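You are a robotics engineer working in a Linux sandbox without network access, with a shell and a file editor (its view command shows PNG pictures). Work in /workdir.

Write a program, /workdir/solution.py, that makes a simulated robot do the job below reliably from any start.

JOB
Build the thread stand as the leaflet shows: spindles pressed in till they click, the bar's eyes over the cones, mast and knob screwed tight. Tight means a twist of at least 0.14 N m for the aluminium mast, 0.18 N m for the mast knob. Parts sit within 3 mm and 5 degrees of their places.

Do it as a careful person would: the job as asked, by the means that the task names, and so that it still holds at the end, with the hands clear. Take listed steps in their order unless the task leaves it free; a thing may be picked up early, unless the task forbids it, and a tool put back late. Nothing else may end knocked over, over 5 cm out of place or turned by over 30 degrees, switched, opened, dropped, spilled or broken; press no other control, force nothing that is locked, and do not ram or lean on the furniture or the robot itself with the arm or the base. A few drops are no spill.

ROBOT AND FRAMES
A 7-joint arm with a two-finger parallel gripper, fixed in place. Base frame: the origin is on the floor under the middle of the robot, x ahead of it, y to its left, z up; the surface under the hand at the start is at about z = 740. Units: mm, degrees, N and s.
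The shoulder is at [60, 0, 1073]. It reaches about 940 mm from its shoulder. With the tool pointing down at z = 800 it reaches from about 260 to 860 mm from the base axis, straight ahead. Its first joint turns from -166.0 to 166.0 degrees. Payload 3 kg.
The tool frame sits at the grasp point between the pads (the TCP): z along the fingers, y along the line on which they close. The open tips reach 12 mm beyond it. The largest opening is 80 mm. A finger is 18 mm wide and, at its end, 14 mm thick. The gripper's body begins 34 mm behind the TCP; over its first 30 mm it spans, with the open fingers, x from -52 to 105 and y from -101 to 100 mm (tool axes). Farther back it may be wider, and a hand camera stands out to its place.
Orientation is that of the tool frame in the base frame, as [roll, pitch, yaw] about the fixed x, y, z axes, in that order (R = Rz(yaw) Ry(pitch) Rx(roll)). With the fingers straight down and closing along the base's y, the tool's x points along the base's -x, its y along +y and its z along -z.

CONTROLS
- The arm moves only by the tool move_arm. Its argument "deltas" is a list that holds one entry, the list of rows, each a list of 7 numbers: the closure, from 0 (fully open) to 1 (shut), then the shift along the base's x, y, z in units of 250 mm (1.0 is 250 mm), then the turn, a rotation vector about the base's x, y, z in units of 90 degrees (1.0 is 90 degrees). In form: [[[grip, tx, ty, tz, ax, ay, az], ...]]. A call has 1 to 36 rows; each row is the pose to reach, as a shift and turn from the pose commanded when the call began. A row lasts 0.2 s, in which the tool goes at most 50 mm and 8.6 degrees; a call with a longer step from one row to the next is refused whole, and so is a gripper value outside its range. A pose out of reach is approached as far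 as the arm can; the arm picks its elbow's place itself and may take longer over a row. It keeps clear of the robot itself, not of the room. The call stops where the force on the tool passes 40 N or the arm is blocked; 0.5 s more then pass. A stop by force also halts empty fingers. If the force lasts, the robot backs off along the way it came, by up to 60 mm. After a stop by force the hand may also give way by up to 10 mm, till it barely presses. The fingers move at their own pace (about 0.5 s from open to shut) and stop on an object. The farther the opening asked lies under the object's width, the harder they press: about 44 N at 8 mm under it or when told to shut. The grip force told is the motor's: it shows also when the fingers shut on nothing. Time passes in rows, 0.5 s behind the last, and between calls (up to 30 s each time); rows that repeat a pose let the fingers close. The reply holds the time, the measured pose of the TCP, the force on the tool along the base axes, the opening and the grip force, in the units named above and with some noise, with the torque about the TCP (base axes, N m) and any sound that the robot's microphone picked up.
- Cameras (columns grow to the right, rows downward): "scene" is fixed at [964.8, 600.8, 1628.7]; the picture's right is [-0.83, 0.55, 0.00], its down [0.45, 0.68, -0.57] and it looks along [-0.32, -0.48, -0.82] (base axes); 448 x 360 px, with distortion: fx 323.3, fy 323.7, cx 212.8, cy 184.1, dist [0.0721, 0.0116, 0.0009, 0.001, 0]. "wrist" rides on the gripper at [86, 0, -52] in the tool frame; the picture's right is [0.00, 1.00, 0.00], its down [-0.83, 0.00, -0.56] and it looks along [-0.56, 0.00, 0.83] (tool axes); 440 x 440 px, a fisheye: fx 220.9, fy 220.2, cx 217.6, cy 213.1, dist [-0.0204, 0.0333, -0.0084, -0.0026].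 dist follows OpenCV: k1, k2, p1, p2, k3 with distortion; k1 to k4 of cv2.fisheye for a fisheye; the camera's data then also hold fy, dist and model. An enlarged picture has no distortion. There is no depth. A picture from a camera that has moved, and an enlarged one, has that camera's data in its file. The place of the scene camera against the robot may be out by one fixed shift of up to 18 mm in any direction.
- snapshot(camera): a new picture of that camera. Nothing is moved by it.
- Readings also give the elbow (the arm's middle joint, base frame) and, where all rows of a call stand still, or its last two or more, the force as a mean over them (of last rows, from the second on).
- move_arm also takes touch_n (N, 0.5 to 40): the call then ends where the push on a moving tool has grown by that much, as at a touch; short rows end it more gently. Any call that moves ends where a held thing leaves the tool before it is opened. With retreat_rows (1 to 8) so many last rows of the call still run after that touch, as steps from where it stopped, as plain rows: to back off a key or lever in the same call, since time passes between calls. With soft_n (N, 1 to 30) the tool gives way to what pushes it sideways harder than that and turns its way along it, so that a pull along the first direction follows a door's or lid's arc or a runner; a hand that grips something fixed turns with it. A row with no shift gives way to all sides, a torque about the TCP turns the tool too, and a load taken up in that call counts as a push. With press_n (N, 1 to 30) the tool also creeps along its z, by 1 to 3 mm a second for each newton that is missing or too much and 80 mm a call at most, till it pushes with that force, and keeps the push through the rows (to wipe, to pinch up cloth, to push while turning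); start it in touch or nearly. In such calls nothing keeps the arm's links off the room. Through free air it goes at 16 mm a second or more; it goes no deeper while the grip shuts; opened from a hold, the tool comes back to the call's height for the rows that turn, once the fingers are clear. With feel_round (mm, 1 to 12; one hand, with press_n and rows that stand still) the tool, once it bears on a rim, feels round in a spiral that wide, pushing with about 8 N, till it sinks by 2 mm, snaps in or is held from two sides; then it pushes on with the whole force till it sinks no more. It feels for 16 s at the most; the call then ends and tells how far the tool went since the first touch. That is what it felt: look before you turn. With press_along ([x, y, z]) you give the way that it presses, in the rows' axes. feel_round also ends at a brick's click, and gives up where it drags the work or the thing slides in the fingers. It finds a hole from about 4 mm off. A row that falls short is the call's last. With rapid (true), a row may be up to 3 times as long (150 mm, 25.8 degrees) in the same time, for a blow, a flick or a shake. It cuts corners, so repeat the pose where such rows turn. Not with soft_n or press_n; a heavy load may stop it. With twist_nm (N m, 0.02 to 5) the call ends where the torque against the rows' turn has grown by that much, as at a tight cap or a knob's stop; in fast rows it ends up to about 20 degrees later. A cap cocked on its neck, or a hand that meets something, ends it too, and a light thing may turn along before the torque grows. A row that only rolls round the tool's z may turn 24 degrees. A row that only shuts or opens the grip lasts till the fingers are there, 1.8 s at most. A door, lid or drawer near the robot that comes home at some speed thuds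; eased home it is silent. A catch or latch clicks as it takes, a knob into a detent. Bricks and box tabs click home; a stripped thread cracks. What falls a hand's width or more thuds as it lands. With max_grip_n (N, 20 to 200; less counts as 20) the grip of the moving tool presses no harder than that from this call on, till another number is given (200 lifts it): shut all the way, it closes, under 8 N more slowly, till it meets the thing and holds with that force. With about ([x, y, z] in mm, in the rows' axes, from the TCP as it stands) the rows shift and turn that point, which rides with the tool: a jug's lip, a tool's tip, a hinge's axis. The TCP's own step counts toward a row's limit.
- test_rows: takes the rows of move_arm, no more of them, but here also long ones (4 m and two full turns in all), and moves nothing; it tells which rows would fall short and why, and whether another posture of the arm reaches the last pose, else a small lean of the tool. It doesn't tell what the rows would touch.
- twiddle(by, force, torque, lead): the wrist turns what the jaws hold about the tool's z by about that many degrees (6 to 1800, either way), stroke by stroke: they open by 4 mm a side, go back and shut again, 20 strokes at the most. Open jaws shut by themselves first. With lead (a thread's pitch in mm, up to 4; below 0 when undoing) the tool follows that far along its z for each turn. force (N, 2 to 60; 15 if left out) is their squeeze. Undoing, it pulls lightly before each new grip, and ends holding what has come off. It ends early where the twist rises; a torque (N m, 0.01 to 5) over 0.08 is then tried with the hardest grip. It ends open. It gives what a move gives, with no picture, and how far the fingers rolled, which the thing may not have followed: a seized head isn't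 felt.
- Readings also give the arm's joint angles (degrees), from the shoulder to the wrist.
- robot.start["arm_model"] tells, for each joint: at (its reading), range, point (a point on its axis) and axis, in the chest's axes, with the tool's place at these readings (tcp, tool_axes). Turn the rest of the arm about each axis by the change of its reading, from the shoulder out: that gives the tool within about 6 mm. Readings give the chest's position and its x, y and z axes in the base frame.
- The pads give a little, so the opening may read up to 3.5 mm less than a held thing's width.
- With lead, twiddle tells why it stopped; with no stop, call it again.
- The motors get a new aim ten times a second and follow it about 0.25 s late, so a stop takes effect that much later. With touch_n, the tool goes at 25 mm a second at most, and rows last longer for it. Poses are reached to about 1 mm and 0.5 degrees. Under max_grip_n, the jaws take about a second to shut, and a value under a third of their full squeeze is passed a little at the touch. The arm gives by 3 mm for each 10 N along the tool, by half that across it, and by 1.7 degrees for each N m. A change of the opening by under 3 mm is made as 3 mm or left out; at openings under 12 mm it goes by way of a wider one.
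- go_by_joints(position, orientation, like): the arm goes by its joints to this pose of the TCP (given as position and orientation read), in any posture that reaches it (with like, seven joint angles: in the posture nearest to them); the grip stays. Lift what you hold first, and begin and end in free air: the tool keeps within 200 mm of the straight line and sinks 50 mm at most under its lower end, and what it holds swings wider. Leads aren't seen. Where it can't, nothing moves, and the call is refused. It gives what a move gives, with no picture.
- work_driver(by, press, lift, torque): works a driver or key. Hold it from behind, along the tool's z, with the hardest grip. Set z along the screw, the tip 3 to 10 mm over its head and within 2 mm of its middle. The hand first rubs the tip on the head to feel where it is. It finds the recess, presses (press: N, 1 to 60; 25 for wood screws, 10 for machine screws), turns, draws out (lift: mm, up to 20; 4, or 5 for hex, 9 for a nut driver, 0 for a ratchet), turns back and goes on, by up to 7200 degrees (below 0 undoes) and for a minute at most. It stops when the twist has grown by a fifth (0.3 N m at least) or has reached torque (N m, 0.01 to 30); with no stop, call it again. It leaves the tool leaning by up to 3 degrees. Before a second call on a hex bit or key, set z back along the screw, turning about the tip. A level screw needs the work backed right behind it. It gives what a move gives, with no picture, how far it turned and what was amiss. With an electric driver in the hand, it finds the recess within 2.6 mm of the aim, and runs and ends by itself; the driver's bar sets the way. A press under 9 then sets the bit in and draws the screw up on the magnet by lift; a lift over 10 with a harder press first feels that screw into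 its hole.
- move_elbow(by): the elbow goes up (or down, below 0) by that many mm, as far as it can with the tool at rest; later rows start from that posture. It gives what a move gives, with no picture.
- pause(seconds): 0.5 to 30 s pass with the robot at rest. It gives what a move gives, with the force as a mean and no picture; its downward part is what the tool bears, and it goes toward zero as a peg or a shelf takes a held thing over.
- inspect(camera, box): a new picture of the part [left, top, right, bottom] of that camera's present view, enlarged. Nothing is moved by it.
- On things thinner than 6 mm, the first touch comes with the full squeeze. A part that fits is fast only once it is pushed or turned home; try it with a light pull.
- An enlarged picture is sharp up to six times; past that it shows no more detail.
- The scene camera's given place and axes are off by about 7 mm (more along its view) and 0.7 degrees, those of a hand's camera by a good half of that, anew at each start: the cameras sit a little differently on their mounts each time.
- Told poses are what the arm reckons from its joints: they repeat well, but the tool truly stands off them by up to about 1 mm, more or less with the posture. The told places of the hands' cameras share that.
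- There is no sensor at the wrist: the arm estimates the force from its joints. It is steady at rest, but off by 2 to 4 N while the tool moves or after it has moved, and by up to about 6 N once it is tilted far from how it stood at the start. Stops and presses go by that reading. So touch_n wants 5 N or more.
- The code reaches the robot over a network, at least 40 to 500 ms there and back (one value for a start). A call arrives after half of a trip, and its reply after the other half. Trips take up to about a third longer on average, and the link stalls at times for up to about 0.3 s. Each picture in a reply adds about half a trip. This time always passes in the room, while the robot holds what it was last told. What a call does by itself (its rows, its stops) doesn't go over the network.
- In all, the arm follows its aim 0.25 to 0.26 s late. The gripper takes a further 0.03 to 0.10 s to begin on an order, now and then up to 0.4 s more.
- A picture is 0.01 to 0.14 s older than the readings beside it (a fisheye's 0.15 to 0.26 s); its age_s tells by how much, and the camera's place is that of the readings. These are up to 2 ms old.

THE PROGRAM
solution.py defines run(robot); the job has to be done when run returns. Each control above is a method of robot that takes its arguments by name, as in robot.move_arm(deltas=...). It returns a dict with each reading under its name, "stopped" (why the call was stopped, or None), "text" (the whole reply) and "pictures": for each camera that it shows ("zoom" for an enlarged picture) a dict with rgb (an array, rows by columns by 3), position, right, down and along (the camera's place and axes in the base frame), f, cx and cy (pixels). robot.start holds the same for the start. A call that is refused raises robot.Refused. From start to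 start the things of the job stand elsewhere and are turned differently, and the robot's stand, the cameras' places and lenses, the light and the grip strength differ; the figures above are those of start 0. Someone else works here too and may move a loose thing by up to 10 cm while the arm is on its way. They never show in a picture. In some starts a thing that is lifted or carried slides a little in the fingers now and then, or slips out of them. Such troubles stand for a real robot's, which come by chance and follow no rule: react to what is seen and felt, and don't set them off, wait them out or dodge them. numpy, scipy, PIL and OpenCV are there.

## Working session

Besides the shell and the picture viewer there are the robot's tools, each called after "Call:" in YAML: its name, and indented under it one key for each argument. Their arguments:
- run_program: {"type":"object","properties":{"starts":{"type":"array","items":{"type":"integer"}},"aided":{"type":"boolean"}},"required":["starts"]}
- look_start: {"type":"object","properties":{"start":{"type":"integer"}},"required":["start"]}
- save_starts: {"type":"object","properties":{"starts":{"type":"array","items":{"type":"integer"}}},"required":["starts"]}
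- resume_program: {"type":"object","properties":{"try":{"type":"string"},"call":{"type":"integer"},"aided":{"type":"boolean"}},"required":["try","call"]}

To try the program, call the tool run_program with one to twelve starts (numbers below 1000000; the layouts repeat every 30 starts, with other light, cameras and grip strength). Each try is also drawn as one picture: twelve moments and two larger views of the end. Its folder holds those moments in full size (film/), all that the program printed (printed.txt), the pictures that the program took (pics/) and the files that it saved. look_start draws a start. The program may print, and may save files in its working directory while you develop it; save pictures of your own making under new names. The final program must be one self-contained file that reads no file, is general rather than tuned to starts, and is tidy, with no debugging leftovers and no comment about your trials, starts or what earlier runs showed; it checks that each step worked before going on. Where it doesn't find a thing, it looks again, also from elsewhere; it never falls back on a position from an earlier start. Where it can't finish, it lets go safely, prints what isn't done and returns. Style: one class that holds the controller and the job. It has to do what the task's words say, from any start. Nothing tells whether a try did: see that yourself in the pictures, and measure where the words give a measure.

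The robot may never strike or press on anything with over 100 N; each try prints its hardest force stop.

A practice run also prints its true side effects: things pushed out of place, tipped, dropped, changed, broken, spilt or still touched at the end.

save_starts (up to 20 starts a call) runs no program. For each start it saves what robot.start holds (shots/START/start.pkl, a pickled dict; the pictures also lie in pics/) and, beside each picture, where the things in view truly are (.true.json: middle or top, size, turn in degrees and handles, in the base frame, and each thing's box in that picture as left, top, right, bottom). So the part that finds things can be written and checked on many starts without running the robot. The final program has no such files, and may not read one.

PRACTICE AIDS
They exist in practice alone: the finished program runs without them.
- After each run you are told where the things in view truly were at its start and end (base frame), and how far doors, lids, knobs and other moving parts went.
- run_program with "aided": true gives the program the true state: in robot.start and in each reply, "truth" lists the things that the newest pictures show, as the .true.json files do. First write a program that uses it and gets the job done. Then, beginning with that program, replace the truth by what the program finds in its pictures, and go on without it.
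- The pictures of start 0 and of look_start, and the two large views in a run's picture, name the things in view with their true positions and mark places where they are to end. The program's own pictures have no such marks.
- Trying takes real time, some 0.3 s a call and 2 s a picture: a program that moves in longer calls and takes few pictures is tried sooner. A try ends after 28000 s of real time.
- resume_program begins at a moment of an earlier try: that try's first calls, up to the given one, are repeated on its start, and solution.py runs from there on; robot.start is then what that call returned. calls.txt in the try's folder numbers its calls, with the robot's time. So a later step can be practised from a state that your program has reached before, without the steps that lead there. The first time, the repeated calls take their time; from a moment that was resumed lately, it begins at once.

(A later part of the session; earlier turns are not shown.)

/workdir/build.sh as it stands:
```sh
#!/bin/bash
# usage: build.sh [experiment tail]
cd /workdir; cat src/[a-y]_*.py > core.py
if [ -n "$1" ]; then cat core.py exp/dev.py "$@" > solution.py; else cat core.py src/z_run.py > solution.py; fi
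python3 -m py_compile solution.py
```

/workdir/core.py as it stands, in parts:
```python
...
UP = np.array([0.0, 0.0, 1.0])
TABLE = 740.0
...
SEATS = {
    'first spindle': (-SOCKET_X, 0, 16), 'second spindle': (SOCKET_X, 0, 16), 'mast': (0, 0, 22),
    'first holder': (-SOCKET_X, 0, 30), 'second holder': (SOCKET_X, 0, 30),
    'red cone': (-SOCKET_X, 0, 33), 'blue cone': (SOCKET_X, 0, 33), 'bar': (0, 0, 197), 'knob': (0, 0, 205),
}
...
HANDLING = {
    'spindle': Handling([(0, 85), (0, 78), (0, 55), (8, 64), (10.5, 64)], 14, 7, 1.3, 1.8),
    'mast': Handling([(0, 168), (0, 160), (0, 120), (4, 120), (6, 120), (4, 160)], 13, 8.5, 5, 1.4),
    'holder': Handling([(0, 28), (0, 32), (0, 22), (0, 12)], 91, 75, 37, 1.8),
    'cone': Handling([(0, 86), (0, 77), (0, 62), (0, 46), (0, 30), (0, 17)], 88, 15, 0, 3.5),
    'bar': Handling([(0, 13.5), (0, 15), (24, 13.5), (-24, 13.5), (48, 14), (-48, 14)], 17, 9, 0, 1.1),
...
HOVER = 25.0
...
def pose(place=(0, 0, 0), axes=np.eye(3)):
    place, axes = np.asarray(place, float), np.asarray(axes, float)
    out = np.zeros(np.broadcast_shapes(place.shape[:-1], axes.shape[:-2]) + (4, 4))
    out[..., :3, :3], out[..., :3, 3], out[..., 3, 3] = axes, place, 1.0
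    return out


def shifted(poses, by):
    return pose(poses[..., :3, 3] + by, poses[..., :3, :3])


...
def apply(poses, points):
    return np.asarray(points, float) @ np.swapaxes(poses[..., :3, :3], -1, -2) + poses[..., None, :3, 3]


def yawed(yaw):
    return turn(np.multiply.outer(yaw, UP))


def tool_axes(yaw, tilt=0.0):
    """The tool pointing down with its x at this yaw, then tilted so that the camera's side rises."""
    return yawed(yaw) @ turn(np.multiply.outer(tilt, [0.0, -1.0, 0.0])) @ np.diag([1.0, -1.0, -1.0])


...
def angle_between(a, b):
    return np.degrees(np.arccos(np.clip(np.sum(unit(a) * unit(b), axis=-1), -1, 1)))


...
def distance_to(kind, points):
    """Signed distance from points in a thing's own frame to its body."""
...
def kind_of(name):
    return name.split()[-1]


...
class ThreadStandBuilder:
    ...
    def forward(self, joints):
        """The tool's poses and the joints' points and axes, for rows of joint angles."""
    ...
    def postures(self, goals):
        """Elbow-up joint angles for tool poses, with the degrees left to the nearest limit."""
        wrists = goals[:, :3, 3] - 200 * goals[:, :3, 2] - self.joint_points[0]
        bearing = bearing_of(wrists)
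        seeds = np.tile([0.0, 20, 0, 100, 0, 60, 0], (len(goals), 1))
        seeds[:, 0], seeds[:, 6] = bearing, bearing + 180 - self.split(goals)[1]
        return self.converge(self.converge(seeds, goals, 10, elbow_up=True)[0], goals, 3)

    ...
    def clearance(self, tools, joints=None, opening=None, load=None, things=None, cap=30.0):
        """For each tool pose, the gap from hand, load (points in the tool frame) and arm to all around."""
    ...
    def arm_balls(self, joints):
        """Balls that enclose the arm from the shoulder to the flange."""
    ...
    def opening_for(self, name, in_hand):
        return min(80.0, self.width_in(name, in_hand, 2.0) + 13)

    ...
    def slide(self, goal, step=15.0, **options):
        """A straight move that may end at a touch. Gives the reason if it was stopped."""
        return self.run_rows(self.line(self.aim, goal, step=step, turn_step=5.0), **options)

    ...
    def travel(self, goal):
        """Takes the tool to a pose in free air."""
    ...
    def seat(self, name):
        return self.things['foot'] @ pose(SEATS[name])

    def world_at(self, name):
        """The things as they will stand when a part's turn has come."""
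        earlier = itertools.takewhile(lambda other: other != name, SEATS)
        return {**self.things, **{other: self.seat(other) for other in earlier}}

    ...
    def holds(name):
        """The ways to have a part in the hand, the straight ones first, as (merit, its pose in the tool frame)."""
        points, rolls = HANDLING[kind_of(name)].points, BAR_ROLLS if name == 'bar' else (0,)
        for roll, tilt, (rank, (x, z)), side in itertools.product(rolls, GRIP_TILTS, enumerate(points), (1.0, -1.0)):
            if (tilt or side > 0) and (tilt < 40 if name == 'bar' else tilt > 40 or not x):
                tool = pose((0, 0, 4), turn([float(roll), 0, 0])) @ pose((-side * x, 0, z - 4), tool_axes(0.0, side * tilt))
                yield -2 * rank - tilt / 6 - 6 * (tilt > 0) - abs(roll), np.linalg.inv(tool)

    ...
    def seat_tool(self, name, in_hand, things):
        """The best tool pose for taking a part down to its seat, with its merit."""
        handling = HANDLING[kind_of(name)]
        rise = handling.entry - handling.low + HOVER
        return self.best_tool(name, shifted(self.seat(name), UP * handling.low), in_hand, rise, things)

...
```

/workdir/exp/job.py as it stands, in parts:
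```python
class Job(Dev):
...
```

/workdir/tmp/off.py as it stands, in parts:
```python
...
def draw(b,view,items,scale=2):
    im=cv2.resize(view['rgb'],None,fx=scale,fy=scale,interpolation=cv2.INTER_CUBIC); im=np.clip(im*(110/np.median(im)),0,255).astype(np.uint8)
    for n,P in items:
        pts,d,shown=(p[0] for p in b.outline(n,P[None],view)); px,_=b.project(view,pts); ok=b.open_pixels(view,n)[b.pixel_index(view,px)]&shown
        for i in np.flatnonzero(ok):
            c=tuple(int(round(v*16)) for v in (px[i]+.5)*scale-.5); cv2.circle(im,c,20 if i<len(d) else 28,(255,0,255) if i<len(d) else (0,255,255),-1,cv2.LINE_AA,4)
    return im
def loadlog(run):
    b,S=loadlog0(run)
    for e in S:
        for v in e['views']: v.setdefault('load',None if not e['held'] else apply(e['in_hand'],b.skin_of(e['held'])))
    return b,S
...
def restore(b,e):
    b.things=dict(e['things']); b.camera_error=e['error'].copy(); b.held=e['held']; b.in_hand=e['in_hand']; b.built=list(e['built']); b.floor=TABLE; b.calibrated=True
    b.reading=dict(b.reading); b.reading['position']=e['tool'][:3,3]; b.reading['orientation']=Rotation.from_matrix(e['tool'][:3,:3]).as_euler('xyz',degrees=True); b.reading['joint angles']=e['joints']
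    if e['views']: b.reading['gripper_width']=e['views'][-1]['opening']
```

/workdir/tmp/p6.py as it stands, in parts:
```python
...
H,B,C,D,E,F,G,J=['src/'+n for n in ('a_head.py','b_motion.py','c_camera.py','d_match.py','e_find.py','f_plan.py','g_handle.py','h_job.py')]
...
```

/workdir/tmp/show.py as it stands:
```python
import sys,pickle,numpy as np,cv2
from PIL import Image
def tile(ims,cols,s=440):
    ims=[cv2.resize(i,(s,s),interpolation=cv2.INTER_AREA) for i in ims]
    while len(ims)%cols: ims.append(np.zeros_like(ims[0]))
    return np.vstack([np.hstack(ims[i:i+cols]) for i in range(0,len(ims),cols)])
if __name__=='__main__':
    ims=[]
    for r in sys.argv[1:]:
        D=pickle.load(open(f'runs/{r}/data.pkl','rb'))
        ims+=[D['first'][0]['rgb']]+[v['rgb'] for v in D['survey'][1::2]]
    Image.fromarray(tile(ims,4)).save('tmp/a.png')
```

```bash
cd /workdir
grep -n "refine bar\|Setback\|MOUNT" runs/023_start17/full.txt | cut -c1-200 | tail -40; cat tmp/v6.py tmp/ls.py
```

```text
60:[72s cpu 36] MOUNT first spindle
92:[148s cpu 40] MOUNT second spindle
124:[213s cpu 43] MOUNT mast
186:[405s cpu 49] MOUNT first holder
223:[466s cpu 54] MOUNT second holder
264:[528s cpu 59] MOUNT red cone
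301:[588s cpu 65] MOUNT blue cone
343:[654s cpu 71] MOUNT bar
346:[658s cpu 71] refine bar True [0.49] at [771.81 374.37 759.87] tilt 0.0 yaw 80.2 err [ 0.81 -0.63 -0.13] true yaw 80.0
349:[664s cpu 73] refine bar True [0.49, 0.62] at [771.78 374.49 760.01] tilt 0.0 yaw 80.2 err [ 0.78 -0.51  0.01] true yaw 80.0
356:[674s cpu 74] refine bar True [0.49, 0.62, 0.65] at [771.68 374.39 760.12] tilt 0.0 yaw 80.2 err [ 0.68 -0.61  0.12] true yaw 80.0
377:[708s cpu 76] refine bar True [0.63] at [636.5  144.11 941.7 ] tilt 0.0 yaw 96.1 err [ 0.5  -0.89  0.7 ] true yaw 96.0
380:[714s cpu 77] refine bar False [0.63, 0.07] at [636.5  144.11 941.7 ] tilt 0.0 yaw 96.1 err [ 0.5  -0.89  0.7 ] true yaw 96.0
382:Setback: the bar does not sit in its place.
384:[717s cpu 77] MOUNT bar
387:[720s cpu 78] refine bar False [0.07] at [636.5  144.11 941.7 ] tilt 0.0 yaw 96.1 err [ 0.5  -0.89  0.7 ] true yaw 96.0
412:[751s cpu 89] refine bar False [0.08] at [450.44 752.2  753.36] tilt 35.5 yaw 0.5 err [-185.56  607.2  -187.64] true yaw 96.0
416:[759s cpu 90] refine bar False [0.0] at [771.24 374.3  760.  ] tilt 0.0 yaw 80.3 err [ 135.24  229.3  -181.  ] true yaw 96.0
419:[764s cpu 91] refine bar True [0.64] at [636.46 144.26 941.34] tilt 0.0 yaw 96.1 err [ 0.46 -0.74  0.34] true yaw 96.0
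422:[770s cpu 92] refine bar True [0.64, 0.73] at [636.47 144.23 941.46] tilt 0.0 yaw 96.1 err [ 0.47 -0.77  0.46] true yaw 96.0
427:[778s cpu 93] refine bar True [0.64, 0.73, 0.64] at [636.52 144.3  941.36] tilt 0.0 yaw 96.1 err [ 0.52 -0.7   0.36] true yaw 96.0
446:[807s cpu 95] refine bar True [0.64] at [636.31 144.56 941.25] tilt 0.0 yaw 96.3 err [ 0.31 -0.44  0.25] true yaw 96.0
449:[813s cpu 96] refine bar True [0.63, 0.72] at [636.26 144.66 941.24] tilt 0.0 yaw 96.3 err [ 0.26 -0.34  0.24] true yaw 96.0
451:[813s cpu 96] MOUNT knob
503:[1048s cpu 105] refine bar True [0.63] at [636.32 144.52 941.37] tilt 0.0 yaw 96.2 err [ 0.32 -0.48  0.37] true yaw 96.0
506:[1053s cpu 106] refine bar True [0.62, 0.52] at [636.3  144.5  941.33] tilt 0.0 yaw 96.4 err [ 0.3  -0.5   0.33] true yaw 96.0
from off import *
b,S=loadlog(sys.argv[1]); ims=[]
for i in map(int,sys.argv[2:]):
    e=S[i]; restore(b,e)
    for v in e['views']: ims.append(draw(b,v,[(e['name'],e['things'][e['name']])] if e['name'] else list(e['things'].items()),2))
Image.fromarray(tile(ims[:12],3,600)).save('/workdir/tmp/a.png')
from off import *
b,S=loadlog(sys.argv[1])
print([(i,e['what'],e['name'],len(e['views'])) for i,e in enumerate(S)][int(sys.argv[2]):int(sys.argv[3])])
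```

```bash
cd /workdir/tmp && python3 - <<'EOF'
from off import *
b,S=loadlog('023_start17')
idx=[i for i,e in enumerate(S) if e['name']=='bar' and e['what']=='refine']
print([(i,S[i]['n'],len(S[i]['views'])) for i in idx])
ims=[]
for i in idx[4:6]:
    e=S[i]; restore(b,e)
    for v in e['views']:
        ims.append(draw(b,v,[('bar',e['things']['bar'])],2)); print(v['rgb'].shape, np.median(v['rgb']), v['eye'])
Image.fromarray(tile(ims,3,600)).save('a.png')
EOF
```

```text
[(47, 226, 1), (48, 228, 2), (49, 233, 3), (52, 249, 1), (53, 251, 2), (54, 254, 1), (56, 264, 1), (57, 267, 1), (58, 269, 1), (59, 271, 2), (60, 274, 3), (63, 288, 1), (64, 290, 2), (72, 330, 1), (73, 332, 2)]
(440, 440, 3) 121.0 [ 667.3   25.7 1121.2]
(440, 440, 3) 111.0 [ 755.4  176.4 1121.5]
(440, 440, 3) 118.0 [ 755.4  176.4 1121.5]
```

View /workdir/tmp/a.png

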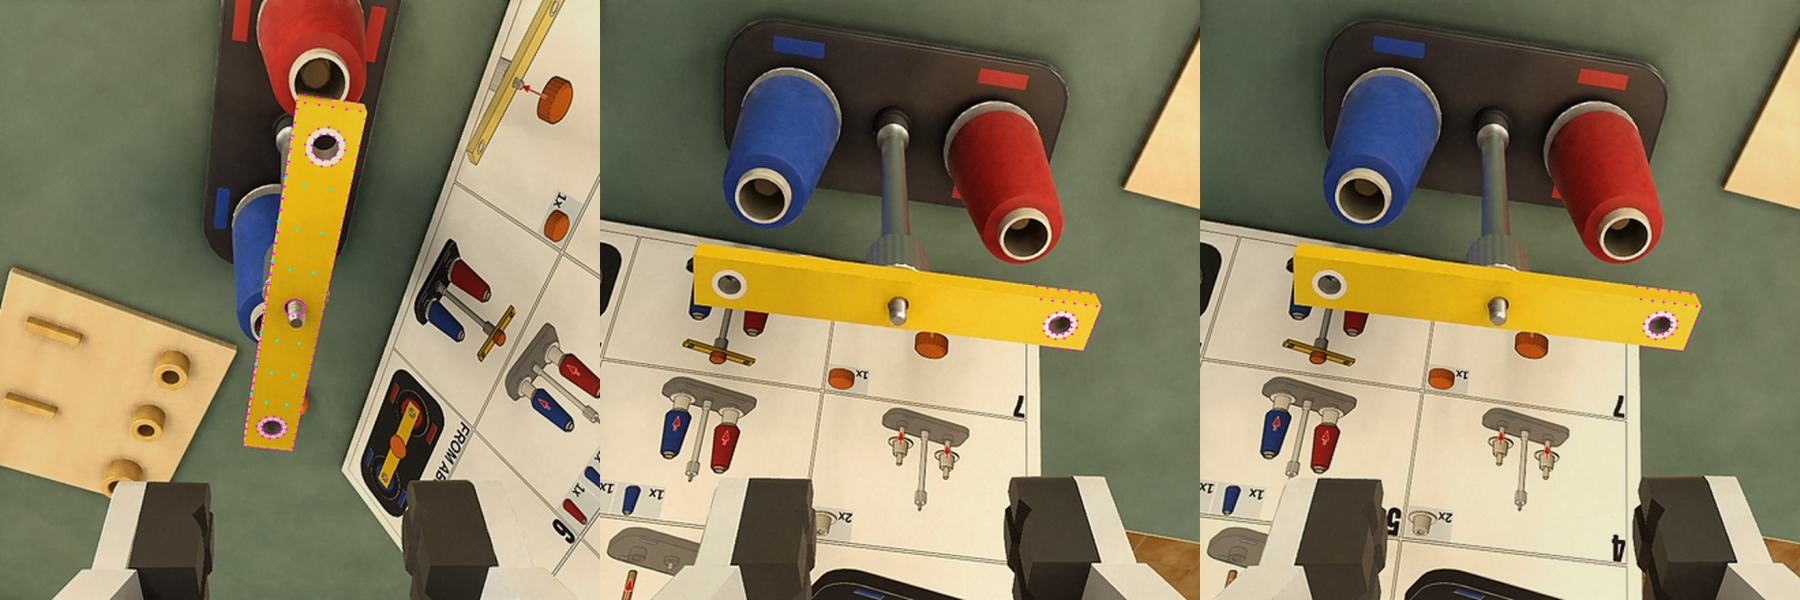

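```bash
cd /workdir && cat tmp/ed.py; grep -v "^  #\|seen " runs/023_start16/full.txt | cut -c1-190 | grep -v "refine .* True" | head -120
```

```text
def sub(f, a, b):
    f='/workdir/'+f
    s=open(f).read(); assert s.count(a)==1,(f,a,s.count(a)); open(f,'w').write(s.replace(a,b))
def method(f, name, text):
    """replace (or with text='' delete) a method"""
    import re
    f='/workdir/'+f
    s=open(f).read()
    m=re.search(r'(    @\w+\n)?    def %s\(.*?(?=\n\n    (?:@|def |# ---)|\n*\Z)'%name, s, re.S)
    assert m,(f,name)
    text=text.strip('\n')
    s=s[:m.start()]+text+s[m.end():] if text else s[:m.start()]+s[m.end()+2:]
    open(f,'w').write(s)
[10s cpu 2] search leaflet 0.7 (array([376.25, 315.23, 879.38]), array([0., 0., 1.]))
[10s cpu 3] search foot 0.56 (array([526.3 , 587.29, 756.89]), array([0., 0., 1.]))
[26s cpu 5] search leaflet 0.63 (array([375.73, 315.14, 878.98]), array([0., 0., 1.]))
[26s cpu 6] search tray 0.72 (array([348.08, 739.69, 746.26]), array([0., 0., 1.]))
[26s cpu 6] search other tray 0.43 (array([723.61, 312.48, 747.65]), array([0., 0., 1.]))
[26s cpu 9] search first holder 0.56 (array([748.32, 354.83, 770.27]), array([-0.07, -0.01,  1.  ]))
[26s cpu 11] search second holder 0.54 (array([694.84, 430.42, 765.79]), array([-0.12,  0.16,  0.98]))
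[26s cpu 13] search red cone 0.35 (array([751.32, 235.53, 793.99]), array([-0.03, -0.03,  1.  ]))
[26s cpu 14] search blue cone 0.41 (array([640.33, 291.31, 800.77]), array([ 0.  , -0.01,  1.  ]))
[26s cpu 18] search knob 0.71 (array([273.05, 653.02, 754.1 ]), array([ 0.04, -0.13,  0.99]))
[26s cpu 18] survey foot at [525.21 584.57 760.5 ] tilt 0.0 yaw 62.6 err [-0.79  2.57  3.5 ] true yaw 63.0
[26s cpu 18] survey leaflet [447.35 379.83 746.48]
[26s cpu 18] survey rack at [348.08 739.69 756.26] tilt 0.0 yaw 135.2
[26s cpu 18] survey first spindle at [366.08 658.44 802.76] tilt 0.0 yaw 135.2 err [-0.92  2.44  2.76] true yaw 136.0
[26s cpu 18] survey second spindle at [323.48 700.7  802.76] tilt 0.0 yaw 135.2 err [-0.52  2.7   2.76] true yaw 136.0
[26s cpu 18] survey mast at [272.37 751.41 846.26] tilt 0.0 yaw 135.2 err [-0.63  3.41  2.26] true yaw 136.0
[26s cpu 18] survey bar at [398.53 755.01 762.69] tilt 4.6 yaw 134.9 err [0.53 3.01 2.69] true yaw 136.0
[26s cpu 18] survey tray at [723.61 312.48 747.65] tilt 0.0 yaw 125.3 err [-2.39  1.48  3.65] true yaw 125.0
[26s cpu 18] survey first holder at [748.32 354.83 770.27] tilt 4.3 yaw 0.1 err [-2.68  0.83  6.27] true yaw 125.0
[26s cpu 18] survey second holder at [694.84 430.42 765.79] tilt 11.7 yaw 0.5 err [-1.16  1.42  3.79] true yaw -52.0
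[26s cpu 18] survey red cone at [751.32 235.53 793.99] tilt 2.3 yaw 0.1 err [ 3.32  1.53 -6.01] true yaw -57.0
[26s cpu 18] survey blue cone at [640.33 291.31 800.77] tilt 0.5 yaw 0.0 err [-1.67  1.31  0.77] true yaw -35.0
[26s cpu 18] survey knob at [273.05 653.02 754.1 ] tilt 7.6 yaw 0.0 err [0.05 2.02 6.1 ] true yaw -54.0
[76s cpu 22] search tray 0.79 (array([349.57, 736.93, 744.  ]), array([0., 0., 1.]))
[76s cpu 22] search other tray 0.73 (array([725.27, 310.71, 744.  ]), array([0., 0., 1.]))
[76s cpu 23] calibrated [-1.87  4.04  3.14  0.25 -0.09 -0.14] at [526.22 582.32 757.5 ] tilt 0.0 yaw 62.8 err [0.22 0.32 0.5 ] true yaw 63.0
[76s cpu 23] make_ready first spindle
[76s cpu 23] make_ready second spindle
[76s cpu 24] make_ready mast
[76s cpu 24] make_ready first holder
[76s cpu 24] make_ready second holder
[133s cpu 102] take first holder point [ 0. -0. 28.] tilt 0.0 tool [750.96 353.47 776.48] lean (array([ 0.,  0., -0.]), np.float64(155.16312637328554))
[157s cpu 103] put_down first holder [650.03 124.99 739.93]
[163s cpu 103] check_hold first holder shift [0. 0. 0.] turn [0. 0. 0.] score 0.29 at [650.13 124.49 780.63] tilt 0.0 yaw 170.6 err [-0.87 -1.51  0.63] true yaw 141.0
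Setback: the second holder cannot be gripped.
[592s cpu 807] make_ready second holder
Setback: the second holder cannot be gripped.
[1108s cpu 1663] make_ready red cone
[1108s cpu 1663] make_ready blue cone
[1159s cpu 1768] take red cone point [ 0. -0. 86.] tilt 0.0 tool [747.33 234.2  833.39] lean (array([ 0., -0.,  0.]), np.float64(-99.95470250910171))
[1181s cpu 1769] put_down red cone [782.79 290.55 747.51]
[1188s cpu 1770] check_hold red cone shift [ 0.1  -0.08 -0.86] turn [-0.39 -0.63  0.  ] score 0.62 at [782.92 290.98 850.48] tilt 1.0 yaw -94.8 err [-0.08 -0.02  0.48] true yaw -52.0
[1248s cpu 1894] take red cone point [ 0. -0. 86.] tilt 0.0 tool [782.21 289.54 833.55] lean (array([ 0.,  0., -0.]), np.float64(-104.48180146510364))
[1269s cpu 1895] put_down red cone [782.81 290.4  747.71]
[1272s cpu 1895] check_hold red cone shift [0. 0. 0.] turn [0. 0. 0.] score 0.5 at [782.97 290.38 825.51] tilt 0.2 yaw -104.8 err [-0.03 -0.62 -0.49] true yaw -52.0
[1331s cpu 1995] take red cone point [ 0. -0. 86.] tilt 0.0 tool [782.77 290.32 833.67] lean (array([ 0.,  0., -0.]), np.float64(-104.80883965154854))
[1354s cpu 1996] put_down red cone [782.8  290.36 747.97]
[1356s cpu 1996] check_hold red cone shift [0. 0. 0.] turn [0. 0. 0.] score 0.49 at [783.3  290.48 825.67] tilt 0.3 yaw -104.9 err [-0.7  -0.52 -0.33] true yaw -52.0
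[1415s cpu 2097] take red cone point [ 0. -0. 86.] tilt 0.0 tool [782.55 290.38 833.39] lean (array([ 0.,  0., -0.]), np.float64(-109.49492975066991))
[1438s cpu 2098] put_down red cone [782.68 290.01 748.  ]
[1444s cpu 2099] check_hold red cone shift [0. 0. 0.] turn [0. 0. 0.] score 0.47 at [782.33 289.79 850.5 ] tilt 0.2 yaw -109.5 err [-0.67 -0.21 -0.5 ] true yaw -52.0
[1504s cpu 2218] take red cone point [ 0. -0. 86.] tilt 0.0 tool [782.94 290.57 833.62] lean (array([ 0.,  0., -0.]), np.float64(-109.50245904143145))
[1527s cpu 2218] put_down red cone [782.78 290.28 748.24]
[1529s cpu 2219] check_hold red cone shift [0. 0. 0.] turn [0. 0. 0.] score 0.49 at [783.3  290.18 825.64] tilt 0.2 yaw -109.6 err [ 0.3   0.18 -0.36] true yaw -52.0
Setback: the blue cone cannot be gripped.
[1552s cpu 2220] make_ready blue cone
[1601s cpu 2301] take red cone point [ 0. -0. 86.] tilt 0.0 tool [782.56 290.73 833.85] lean (array([ 0.,  0., -0.]), np.float64(150.3465444755583))
[1623s cpu 2301] put_down red cone [782.62 290.31 747.77]
[1625s cpu 2302] check_hold red cone shift [0. 0. 0.] turn [0. 0. 0.] score 0.5 at [782.66 290.48 825.37] tilt 0.0 yaw 150.5 err [-1.34 -0.52  0.37] true yaw -52.0
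[1684s cpu 2384] take red cone point [ 0. -0. 86.] tilt 0.0 tool [783.07 290.72 833.77] lean (array([-0.,  0.,  0.]), np.float64(150.5844905773306))
[1706s cpu 2384] put_down red cone [782.64 290.31 747.78]
[1708s cpu 2385] check_hold red cone shift [0. 0. 0.] turn [0. 0. 0.] score 0.45 at [782.21 290.57 825.18] tilt 0.2 yaw 150.4 err [-0.79 -0.43  0.18] true yaw -52.0
[1766s cpu 2468] take red cone point [ 0. -0. 86.] tilt 0.0 tool [782.78 290.99 833.53] lean (array([-0.,  0.,  0.]), np.float64(155.40527858269468))
[1788s cpu 2469] put_down red cone [783.05 290.1  747.57]
[1790s cpu 2469] check_hold red cone shift [0. 0. 0.] turn [0. 0. 0.] score 0.4 at [782.48 289.92 825.17] tilt 0.2 yaw 155.3 err [-0.52 -0.08 -0.83] true yaw -52.0
[1850s cpu 2560] take red cone point [ 0. -0. 86.] tilt 0.0 tool [783.14 290.17 833.77] lean (array([ 0.,  0., -0.]), np.float64(170.23139355446193))
[1873s cpu 2561] put_down red cone [782.83 290.22 747.67]
[1875s cpu 2561] check_hold red cone shift [0. 0. 0.] turn [0. 0. 0.] score 0.43 at [783.17 290.11 825.57] tilt 0.2 yaw 170.2 err [ 0.17  0.11 -0.43] true yaw -52.0
[1934s cpu 2657] take red cone point [ 0. -0. 86.] tilt 0.0 tool [782.19 290.18 833.84] lean (array([ 0.,  0., -0.]), np.float64(165.69584097139145))
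[1956s cpu 2658] put_down red cone [782.88 290.2  747.96]
[1958s cpu 2658] check_hold red cone shift [0. 0. 0.] turn [0. 0. 0.] score 0.45 at [782.79 290.66 825.56] tilt 0.2 yaw 165.3 err [-0.21 -0.34 -0.44] true yaw -52.0
Setback: the blue cone cannot be gripped.
[1981s cpu 2659] make_ready bar
[1981s cpu 2660] make_ready knob
[1981s cpu 2661] MOUNT first spindle
[1992s cpu 2662] take first spindle point [ 0. -0. 85.] tilt 0.0 tool [367.32 655.53 832.99] lean (array([ 0., -0.,  0.]), np.float64(-154.39129411646334))
[2012s cpu 2664] check_hold first spindle shift [0. 0. 0.] turn [0. 0. 0.] score 0.73 at [499.64 530.72 847.49] tilt 0.1 yaw -167.4 err [ 0.64 -1.28 -1.51] true yaw 116.0
[2012s cpu 2664] lower first spindle [499.81 530.2  842.61] (array([ 0., -0.,  0.]), np.float64(-167.1709329788547)) foot at [526.21 581.78 757.5 ] tilt 0.0 yaw 62.8 err [ 0.21 -0.22  0.5 ] 
Setback: the first spindle does not go into its place.
[2044s cpu 2664] MOUNT first spindle
[2051s cpu 2666] check_hold first spindle shift [-0.07 -0.31 -3.85] turn [-0.21 -1.06  0.  ] score 0.81 at [499.94 530.17 875.65] tilt 1.3 yaw -167.0 err [-0.06 -0.83  0.65] true yaw 118.0
[2051s cpu 2666] lower first spindle [499.69 530.58 838.76] (array([-0.44,  0.99,  0.  ]), np.float64(-167.1710062171919)) foot at [526.3 581.9 757.5] tilt 0.0 yaw 62.8 err [ 0.3 -0.1  0.5] 
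[2085s cpu 2666] MOUNT second spindle
[2094s cpu 2667] take second spindle point [ 0. -0. 85.] tilt 12.0 tool [324.39 697.59 832.99] lean (array([10.33,  6.11, -0.  ]), np.float64(-59.40923816264313))
[2121s cpu 2669] check_hold second spindle shift [ 0.  0. -0.] turn [ 0. -0.  0.] score 0.83 at [552.85 633.6  872.59] tilt 0.3 yaw -76.9 err [-0.15 -0.4  -0.41] true yaw 118.0
[2121s cpu 2669] lower second spindle [552.55 633.88 842.71] (array([11.71,  2.64, -0.  ]), np.float64(-77.28955088213837)) foot at [525.98 582.21 757.5 ] tilt 0.0 yaw 62.7 err [-0.02 -0.79 
[2137s cpu 2669] MOUNT mast
[2146s cpu 2671] take mast point [  0.  -0. 168.] tilt 0.0 tool [273.   747.85 916.3 ] lean (array([-0.,  0.,  0.]), np.float64(-139.4312341514251))
[2168s cpu 2672] check_hold mast shift [0. 0. 0.] turn [0. 0. 0.] score 0.44 at [525.48 582.66 895.74] tilt 0.1 yaw -162.3 err [ 0.48 -0.34  0.74] true yaw 113.0
[2168s cpu 2672] lower mast [525.75 582.76 935.86] (array([ 0., -0.,  0.]), np.float64(-162.2800489600463)) foot at [525.75 582.76 757.5 ] tilt 0.0 yaw 62.7 err [-0.25 -0.24  0.5 ] true yaw 
[2330s cpu 2674] off_seat mast (np.float64(0.76221637720322), np.float64(0.00011459347208369784))
[2330s cpu 2674] MOUNT first holder
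[2342s cpu 2675] take first holder point [ 0. -0. 28.] tilt 0.0 tool [650.69 125.82 768.21] lean (array([ 0.,  0., -0.]), np.float64(-23.8086876323169))
[2370s cpu 2677] check_hold first holder shift [0. 0. 0.] turn [0. 0. 0.] score 0.13 at [499.42 530.83 901.8 ] tilt 0.2 yaw 32.7 err [-0.58 -1.17 -0.2 ] true yaw -162.0
[2370s cpu 2677] lower first holder [499.04 530.67 835.4 ] (array([ 0., -0.,  0.]), np.float64(32.76852918507545)) foot at [525.67 582.31 757.5 ] tilt 0.0 yaw 62.8 err [-0.33 -0.69  0.5 ] tr
Setback: the first holder does not go into its place.
[2381s cpu 2677] MOUNT first holder
[2385s cpu 2678] check_hold first holder shift [0. 0. 0.] turn [0. 0. 0.] score 0.09 at [498.71 530.22 902.7 ] tilt 0.3 yaw 32.7 err [-0.29 -0.78  0.7 ] true yaw -162.0
[2385s cpu 2678] lower first holder [499.14 530.71 835.4 ] (array([ 0., -0.,  0.]), np.float64(32.71973648559736)) foot at [525.82 582.32 757.5 ] tilt 0.0 yaw 62.7 err [-0.18 -0.68  0.5 ] tr
[2411s cpu 2680] off_seat first holder (np.float64(0.6676572511753609), np.float64(0.00011459665254114654))
[2411s cpu 2680] MOUNT second holder
Setback: the second holder cannot be gripped.
[2922s cpu 3366] MOUNT second holder
Setback: the second holder cannot be gripped.
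[3436s cpu 3963] MOUNT second holder
Setback: the second holder cannot be gripped.
[3941s cpu 4558] MOUNT second holder
Setback: the second holder cannot be gripped.
[4380s cpu 5025] MOUNT second holder
Setback: the second holder cannot be gripped.
[4888s cpu 5627] MOUNT second holder
Setback: the second holder cannot be gripped.
Not done: second holder, red cone, blue cone, bar, knob.
[5406s cpu 6235] END 705 MB
```

View /workdir/runs/023_start16/film.png

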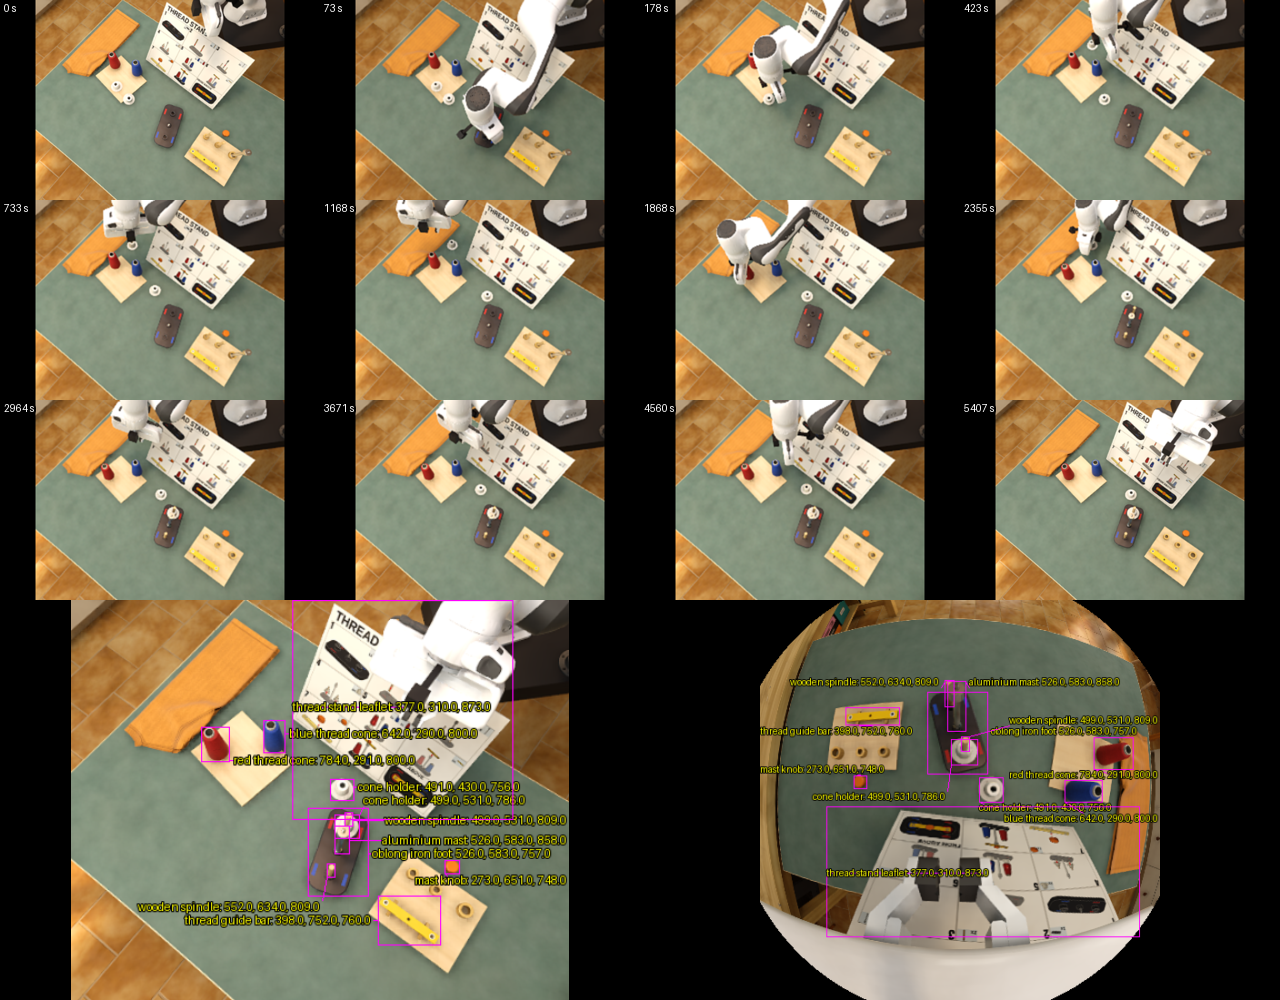

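```bash
cd /workdir
cd tmp && cat > p1.py <<'EOF'
from off import *
b,S=loadlog('023_start16')
e=[e for e in S if e['what']=='calibrated'][0]; restore(b,e)
b.overviews=b.first_overviews=[e for e in S if e['what']=='survey'][0]['views']
for name in SEATS:
    things=b.world_at(name); t=time.time()
    ok=[(round(float(angle_between(h[:3,2],-UP))),np.round(np.linalg.inv(h)[[0,2],3]).tolist()) for m,h in b.holds(name) if b.seat_tool(name,h,things)]
    print(name,len(ok),ok[:12],round(time.time()-t,1))
name='second holder'; things=b.world_at(name); H=HANDLING['holder']
for m,h in list(b.holds(name))[:20]:
    yaws=np.arange(0,360,5.)
    where=shifted(b.seat(name),UP*H.low)
    tools=where@pose(axes=yawed(yaws))@np.linalg.inv(h)
    op=b.opening_for(name,h); th={**things,name:where}
    out=[]
    for height in (0,H.entry-H.low+HOVER):
        r=shifted(tools,UP*height); j,room=b.postures(r); gap=b.clearance(r,j,op,things=th,cap=10.); g0=b.clearance(r,None,op,things=th,cap=10.)
        out.append((int((room>5).sum()),int((g0>1.2).sum()),int((gap>1.2).sum()),int(((room>5)&(gap>1.2)).sum()), round(room.max())))
    print(round(float(angle_between(h[:3,2],-UP))),np.linalg.inv(h)[:3,3],round(op),out)
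EOF
python3 p1.py
```

```text
first spindle 46 [(0, [0.0, 85.0]), (0, [0.0, 78.0]), (12, [-0.0, 85.0]), (12, [0.0, 85.0]), (12, [-0.0, 78.0]), (12, [0.0, 78.0]), (24, [-0.0, 85.0]), (24, [0.0, 85.0]), (24, [-0.0, 78.0]), (24, [0.0, 78.0]), (36, [-0.0, 85.0]), (36, [0.0, 85.0])] 2.1
second spindle 34 [(12, [-0.0, 85.0]), (12, [0.0, 85.0]), (12, [-0.0, 78.0]), (12, [0.0, 78.0]), (24, [-0.0, 85.0]), (24, [0.0, 85.0]), (24, [-0.0, 78.0]), (24, [0.0, 78.0]), (36, [-0.0, 85.0]), (36, [0.0, 85.0]), (36, [0.0, 78.0]), (36, [-0.0, 78.0])] 1.7
mast 38 [(0, [0.0, 168.0]), (0, [0.0, 160.0]), (12, [-0.0, 168.0]), (12, [0.0, 168.0]), (12, [-0.0, 160.0]), (12, [0.0, 160.0]), (24, [0.0, 168.0]), (24, [-0.0, 168.0]), (24, [-0.0, 160.0]), (24, [0.0, 160.0]), (36, [-0.0, 168.0]), (36, [0.0, 168.0])] 2.9
first holder 47 [(0, [0.0, 28.0]), (0, [0.0, 32.0]), (0, [0.0, 22.0]), (12, [-0.0, 28.0]), (12, [0.0, 28.0]), (12, [0.0, 32.0]), (12, [0.0, 32.0]), (12, [-0.0, 22.0]), (12, [0.0, 22.0]), (24, [-0.0, 28.0]), (24, [0.0, 28.0]), (24, [0.0, 32.0])] 2.6
second holder 0 [] 1.5
red cone 34 [(0, [0.0, 86.0]), (0, [0.0, 77.0]), (12, [-0.0, 86.0]), (12, [0.0, 86.0]), (12, [0.0, 77.0]), (12, [-0.0, 77.0]), (24, [0.0, 86.0]), (24, [-0.0, 86.0]), (24, [0.0, 77.0]), (24, [-0.0, 77.0]), (36, [-0.0, 86.0]), (36, [0.0, 86.0])] 3.3
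blue cone 0 [] 2.3
bar 172 [(0, [0.0, 14.0]), (0, [0.0, 15.0]), (0, [-24.0, 14.0]), (0, [24.0, 14.0]), (0, [-48.0, 14.0]), (0, [48.0, 14.0]), (12, [-0.0, 14.0]), (12, [0.0, 14.0]), (12, [-0.0, 15.0]), (12, [0.0, 15.0]), (12, [-24.0, 14.0]), (12, [24.0, 14.0])] 4.1
knob 67 [(0, [0.0, 15.0]), (0, [0.0, 18.0]), (0, [0.0, 10.0]), (0, [0.0, 1.0]), (0, [0.0, -2.0]), (12, [-0.0, 15.0]), (12, [0.0, 15.0]), (12, [-0.0, 18.0]), (12, [0.0, 18.0]), (12, [-0.0, 10.0]), (12, [0.0, 10.0]), (12, [0.0, 1.0])] 2.8
0 [ 0. -0. 28.] 46 [(0, 16, 16, 0, 2), (0, 54, 54, 0, 1)]
0 [ 0. -0. 32.] 45 [(0, 16, 16, 0, 3), (0, 54, 54, 0, 0)]
0 [ 0. -0. 22.] 47 [(0, 16, 16, 0, 2), (0, 54, 54, 0, 2)]
0 [ 0. -0. 12.] 69 [(0, 0, 0, 0, 1), (0, 44, 44, 0, 2)]
12 [-0. -0. 28.] 46 [(26, 18, 0, 0, 31), (26, 44, 17, 10, 32)]
12 [ 0. -0. 28.] 46 [(34, 27, 2, 0, 31), (34, 52, 26, 23, 32)]
12 [ 0. -0. 32.] 45 [(27, 18, 1, 0, 31), (26, 44, 17, 10, 32)]
12 [ 0. -0. 32.] 45 [(35, 27, 1, 0, 31), (34, 52, 26, 23, 32)]
12 [-0. -0. 22.] 47 [(26, 18, 2, 0, 31), (26, 40, 15, 6, 32)]
12 [ 0. -0. 22.] 47 [(34, 27, 3, 0, 31), (34, 48, 22, 19, 32)]
12 [-0. -0. 12.] 69 [(25, 0, 0, 0, 30), (27, 29, 4, 2, 32)]
12 [ 0. -0. 12.] 69 [(33, 0, 0, 0, 30), (35, 42, 18, 17, 32)]
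24 [-0. -0. 28.] 46 [(28, 20, 0, 0, 43), (27, 37, 8, 3, 45)]
24 [ 0. -0. 28.] 46 [(34, 31, 1, 0, 44), (34, 46, 17, 15, 46)]
24 [ 0. -0. 32.] 45 [(28, 20, 0, 0, 44), (27, 41, 11, 5, 45)]
24 [ 0. -0. 32.] 45 [(34, 31, 0, 0, 44), (34, 50, 20, 17, 46)]
24 [-0. -0. 22.] 47 [(27, 20, 0, 0, 43), (27, 29, 1, 0, 45)]
24 [ 0. -0. 22.] 47 [(33, 31, 0, 0, 44), (34, 42, 14, 13, 46)]
24 [-0. -0. 12.] 69 [(27, 0, 0, 0, 43), (27, 29, 0, 0, 45)]
24 [ 0. -0. 12.] 69 [(33, 0, 0, 0, 43), (34, 40, 12, 11, 46)]
```

```bash
cd /workdir/tmp && grep -n "#55[89]\|#56[0-2] " ../runs/023_start16/full.txt | cut -c1-220; cat > p2.py <<'EOF'
from off import *
b,S=loadlog('023_start16')
e=[e for e in S if e['what']=='calibrated'][0]; restore(b,e)
name='second holder'; things=b.world_at(name); H=HANDLING['holder']
print(b.things['leaflet'])
def ballgaps(j,things):
    balls,sizes=b.arm_balls(j[None]); out={}
    for n,w in things.items():
        d=distance_to(kind_of(n),apply(np.linalg.inv(w),balls[0]))-sizes
        if d.min()<15: out[n]=[(int(i),round(d[i])) for i in np.flatnonzero(d<15)]
    return out
if __name__=='__main__':
  for m,h in list(b.holds(name))[:8]:
    yaws=np.arange(0,360,15.)
    where=shifted(b.seat(name),UP*H.low)
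    tools=where@pose(axes=yawed(yaws))@np.linalg.inv(h)
    op=b.opening_for(name,h); th={**things,name:where}
    j,room=b.postures(tools); g0=b.clearance(tools,None,op,things=th,cap=10.)
    print(round(float(angle_between(h[:3,2],-UP))),np.linalg.inv(h)[:3,3])
    for i in np.flatnonzero((g0>1)&(room>0)): print('   ',yaws[i],round(room[i]),round(g0[i],1),np.round(j[i]),ballgaps(j[i],th))
EOF
python3 p2.py
```

```text
786:  #558 move_elbow {'by': 150} p[651.0, 126.2, 818.0] d[ 0.2  0.3 -0.2] F[-0.9, -0.3, 0.1] T[0.01, -0.11, 0.01] w45.4 g0.1 q[  -5   33   17  115  -16   34 -134] out of reach, approached as far as the arm can: row 1
787:  #559 inspect
789:  #560 move_arm  p[651.0, 126.1, 808.5] d[0.3 0.3 0.3] F[-0.1, -0.2, -1.5] T[0.0, 0.05, 0.06] w45.4 g0.1 q[  -4   34   16  114  -16   34 -133]
790:  #561 move_arm {'touch_n': 10} p[650.5, 126.2, 768.3] d[-0.2  0.4  0.1] F[-0.4, -0.4, -0.9] T[0.21, 0.14, -0.01] w45.4 g0.0 q[  -3   39   15  113  -18   30 -132] the forearm leant on something, up to 7 N
791:  #562 move_arm  p[650.7, 126.1, 768.6] d[0.1 0.2 0.4] F[-0.36, -0.43, -0.87] T[0.22, 0.13, -0.01] w30.6 g30.9 q[  -3   39   15  113  -18   30 -132]
[[ -0.67  -0.74   0.   449.6 ]
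 [  0.74  -0.67   0.   375.57]
 [  0.     0.     1.   740.  ]
 [  0.     0.     0.     1.  ]]
0 [ 0. -0. 28.]
    150.0 2 6.8 [52. 71. -0. 38.  0. 70. 19.] {'leaflet': [(3, 8), (4, 8), (5, 8)]}
    210.0 2 6.8 [ 52.  71.  -0.  38.   0.  70. -41.] {'leaflet': [(3, 8), (4, 8), (5, 8)]}
    225.0 2 3.0 [ 52.  71.  -0.  38.   0.  70. -56.] {'leaflet': [(3, 8), (4, 8), (5, 8)]}
    315.0 2 3.0 [  52.   72.   -0.   38.    0.   70. -146.] {'leaflet': [(3, 8), (4, 8), (5, 8)]}
0 [ 0. -0. 32.]
    150.0 3 6.7 [52. 71. -0. 39.  0. 70. 19.] {'leaflet': [(3, 11), (4, 11), (5, 11)]}
    210.0 3 6.7 [ 52.  71.  -0.  39.   0.  70. -41.] {'leaflet': [(3, 11), (4, 11), (5, 11)]}
    225.0 3 3.0 [ 52.  71.  -0.  39.   0.  70. -56.] {'leaflet': [(3, 11), (4, 11), (5, 11)]}
    315.0 3 3.0 [  52.   71.   -0.   39.    0.   70. -146.] {'leaflet': [(3, 11), (4, 11), (5, 11)]}
0 [ 0. -0. 22.]
    150.0 2 2.0 [52. 72. -0. 38.  0. 70. 19.] {'leaflet': [(3, 4), (4, 4), (5, 4)]}
    210.0 2 2.0 [ 52.  72.  -0.  38.   0.  70. -41.] {'leaflet': [(3, 4), (4, 4), (5, 4)]}
    225.0 2 2.0 [ 52.  72.  -0.  38.   0.  70. -56.] {'leaflet': [(3, 4), (4, 4), (5, 4)]}
    315.0 2 2.0 [  52.   72.   -0.   38.    0.   70. -146.] {'leaflet': [(3, 4), (4, 4), (5, 4)]}
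0 [ 0. -0. 12.]
12 [-0. -0. 28.]
12 [ 0. -0. 28.]
12 [ 0. -0. 32.]
12 [ 0. -0. 32.]
```

```bash
cd /workdir/tmp && cat > p3.py <<'EOF'
from p2 import *
for q in ([-4,34,16,114,-16,34,-133],[-3,39,15,113,-18,30,-132]):
    q=np.array(q,float); print(b.forward(q[None])[0][0,:3,3], ballgaps(q,{'leaflet':b.things['leaflet']}))
    tools,P,D=b.forward(q[None]); print(P[0,3],P[0,5],D[0,4],D[0,5])
    L=b.things['leaflet']
    corner=apply(L,[(-210,153,265),(-210,100,173),(-210,193,0)])
    print(corner); w=P[0,5]; al,sd=D[0,4],D[0,5]; print([(round((w-c)@al),round((c-w)@sd),round((c-w)@np.cross(al,sd))) for c in corner])
print(b.joint_range)
EOF
python3 p3.py; grep -h "leant\|touch.*arm\|elbow.*leant" ../runs/0*/full.txt ../runs/0*/printed.txt | grep leant | cut -c1-240
```

```text
[[ -0.67  -0.74   0.   449.6 ]
 [  0.74  -0.67   0.   375.57]
 [  0.     0.     1.   740.  ]
 [  0.     0.     0.     1.  ]]
[652.6  127.49 810.15] {'leaflet': [(11, 12)]}
[ 303.3     5.79 1290.64] [ 571.2    93.36 1017.03] [ 0.52  0.22 -0.83] [-0.39  0.92 -0.  ]
[[ 477.23  117.22 1005.  ]
 [ 516.51  152.81  913.  ]
 [ 447.59   90.36  740.  ]]
[(33, 58, -71), (-71, 76, -81), (-165, 45, -251)]
[649.72 133.1  769.88] {'leaflet': [(11, -10), (12, 4)]}
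[ 321.41    7.7  1268.44] [569.24  94.76 976.39] [ 0.46  0.21 -0.86] [-0.41  0.91  0.01]
[[ 477.23  117.22 1005.  ]
 [ 516.51  152.81  913.  ]
 [ 447.59   90.36  740.  ]]
[(62, 59, -50), (-43, 74, -53), (-147, 45, -217)]
[[-164.  164.]
 [ -99.   99.]
 [-164.  164.]
 [   6.  174.]
 [-164.  164.]
 [ -33.  179.]
 [-209.  119.]]
  #199 move_arm {'touch_n': 10} p[342.2, 487.0, 765.6] d[0. 0. 0.] F[-0.4, 0.7, 0.4] T[-0.06, 0.14, 0.13] w25.0 g0.1 the forearm leant on something, up to 11 N stops so far: 1 stopped in row 9: the arm was blocked; the commanded pose is now
  #266 move_arm {'press_n': 14, 'feel_round': 4, 'press_along': [0, 0, -1]} p[684.5, 10.6, 832.9] d[0. 0. 0.] F[-4.96, 3.39, 6.85] T[-0.15, 0.04, 0.31] w10.6 g30.4 the tool went since the first touch: [4.9, 5.7, -1.5] the upper arm leant on
  #561 move_arm {'touch_n': 10} p[650.5, 126.2, 768.3] d[-0.2  0.4  0.1] F[-0.4, -0.4, -0.9] T[0.21, 0.14, -0.01] w45.4 g0.0 q[  -3   39   15  113  -18   30 -132] the forearm leant on something, up to 7 N
```

```bash
cd /workdir && cat > exp/x.py <<'EOF'

def run(robot):
    b = Job(robot)
    b.floor = TABLE + 300
    b.travel(pose((60 + 600 * np.cos(0.9), 600 * np.sin(0.9), 1120), tool_axes(52.0)))
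    for r in (700, 740, 760, 770, 780, 790, 795, 800, 805, 810, 820):
        goal = pose((60 + r * np.cos(0.9), r * np.sin(0.9), 1000), tool_axes(52.0))
        print(r, b.postures(goal[None]))
        b.slide(goal)
    b.aim = b.tool
    goal = pose((60 + 795 * np.cos(0.9), 795 * np.sin(0.9), 1000), tool_axes(52.0))
    for i in range(3):
        b.slide(shifted(goal, -30 * UP), step=3.0, touch_n=10)
        b.slide(goal)
EOF
./build.sh exp/job.py exp/res.py exp/x.py
```

```text
(no output)
```

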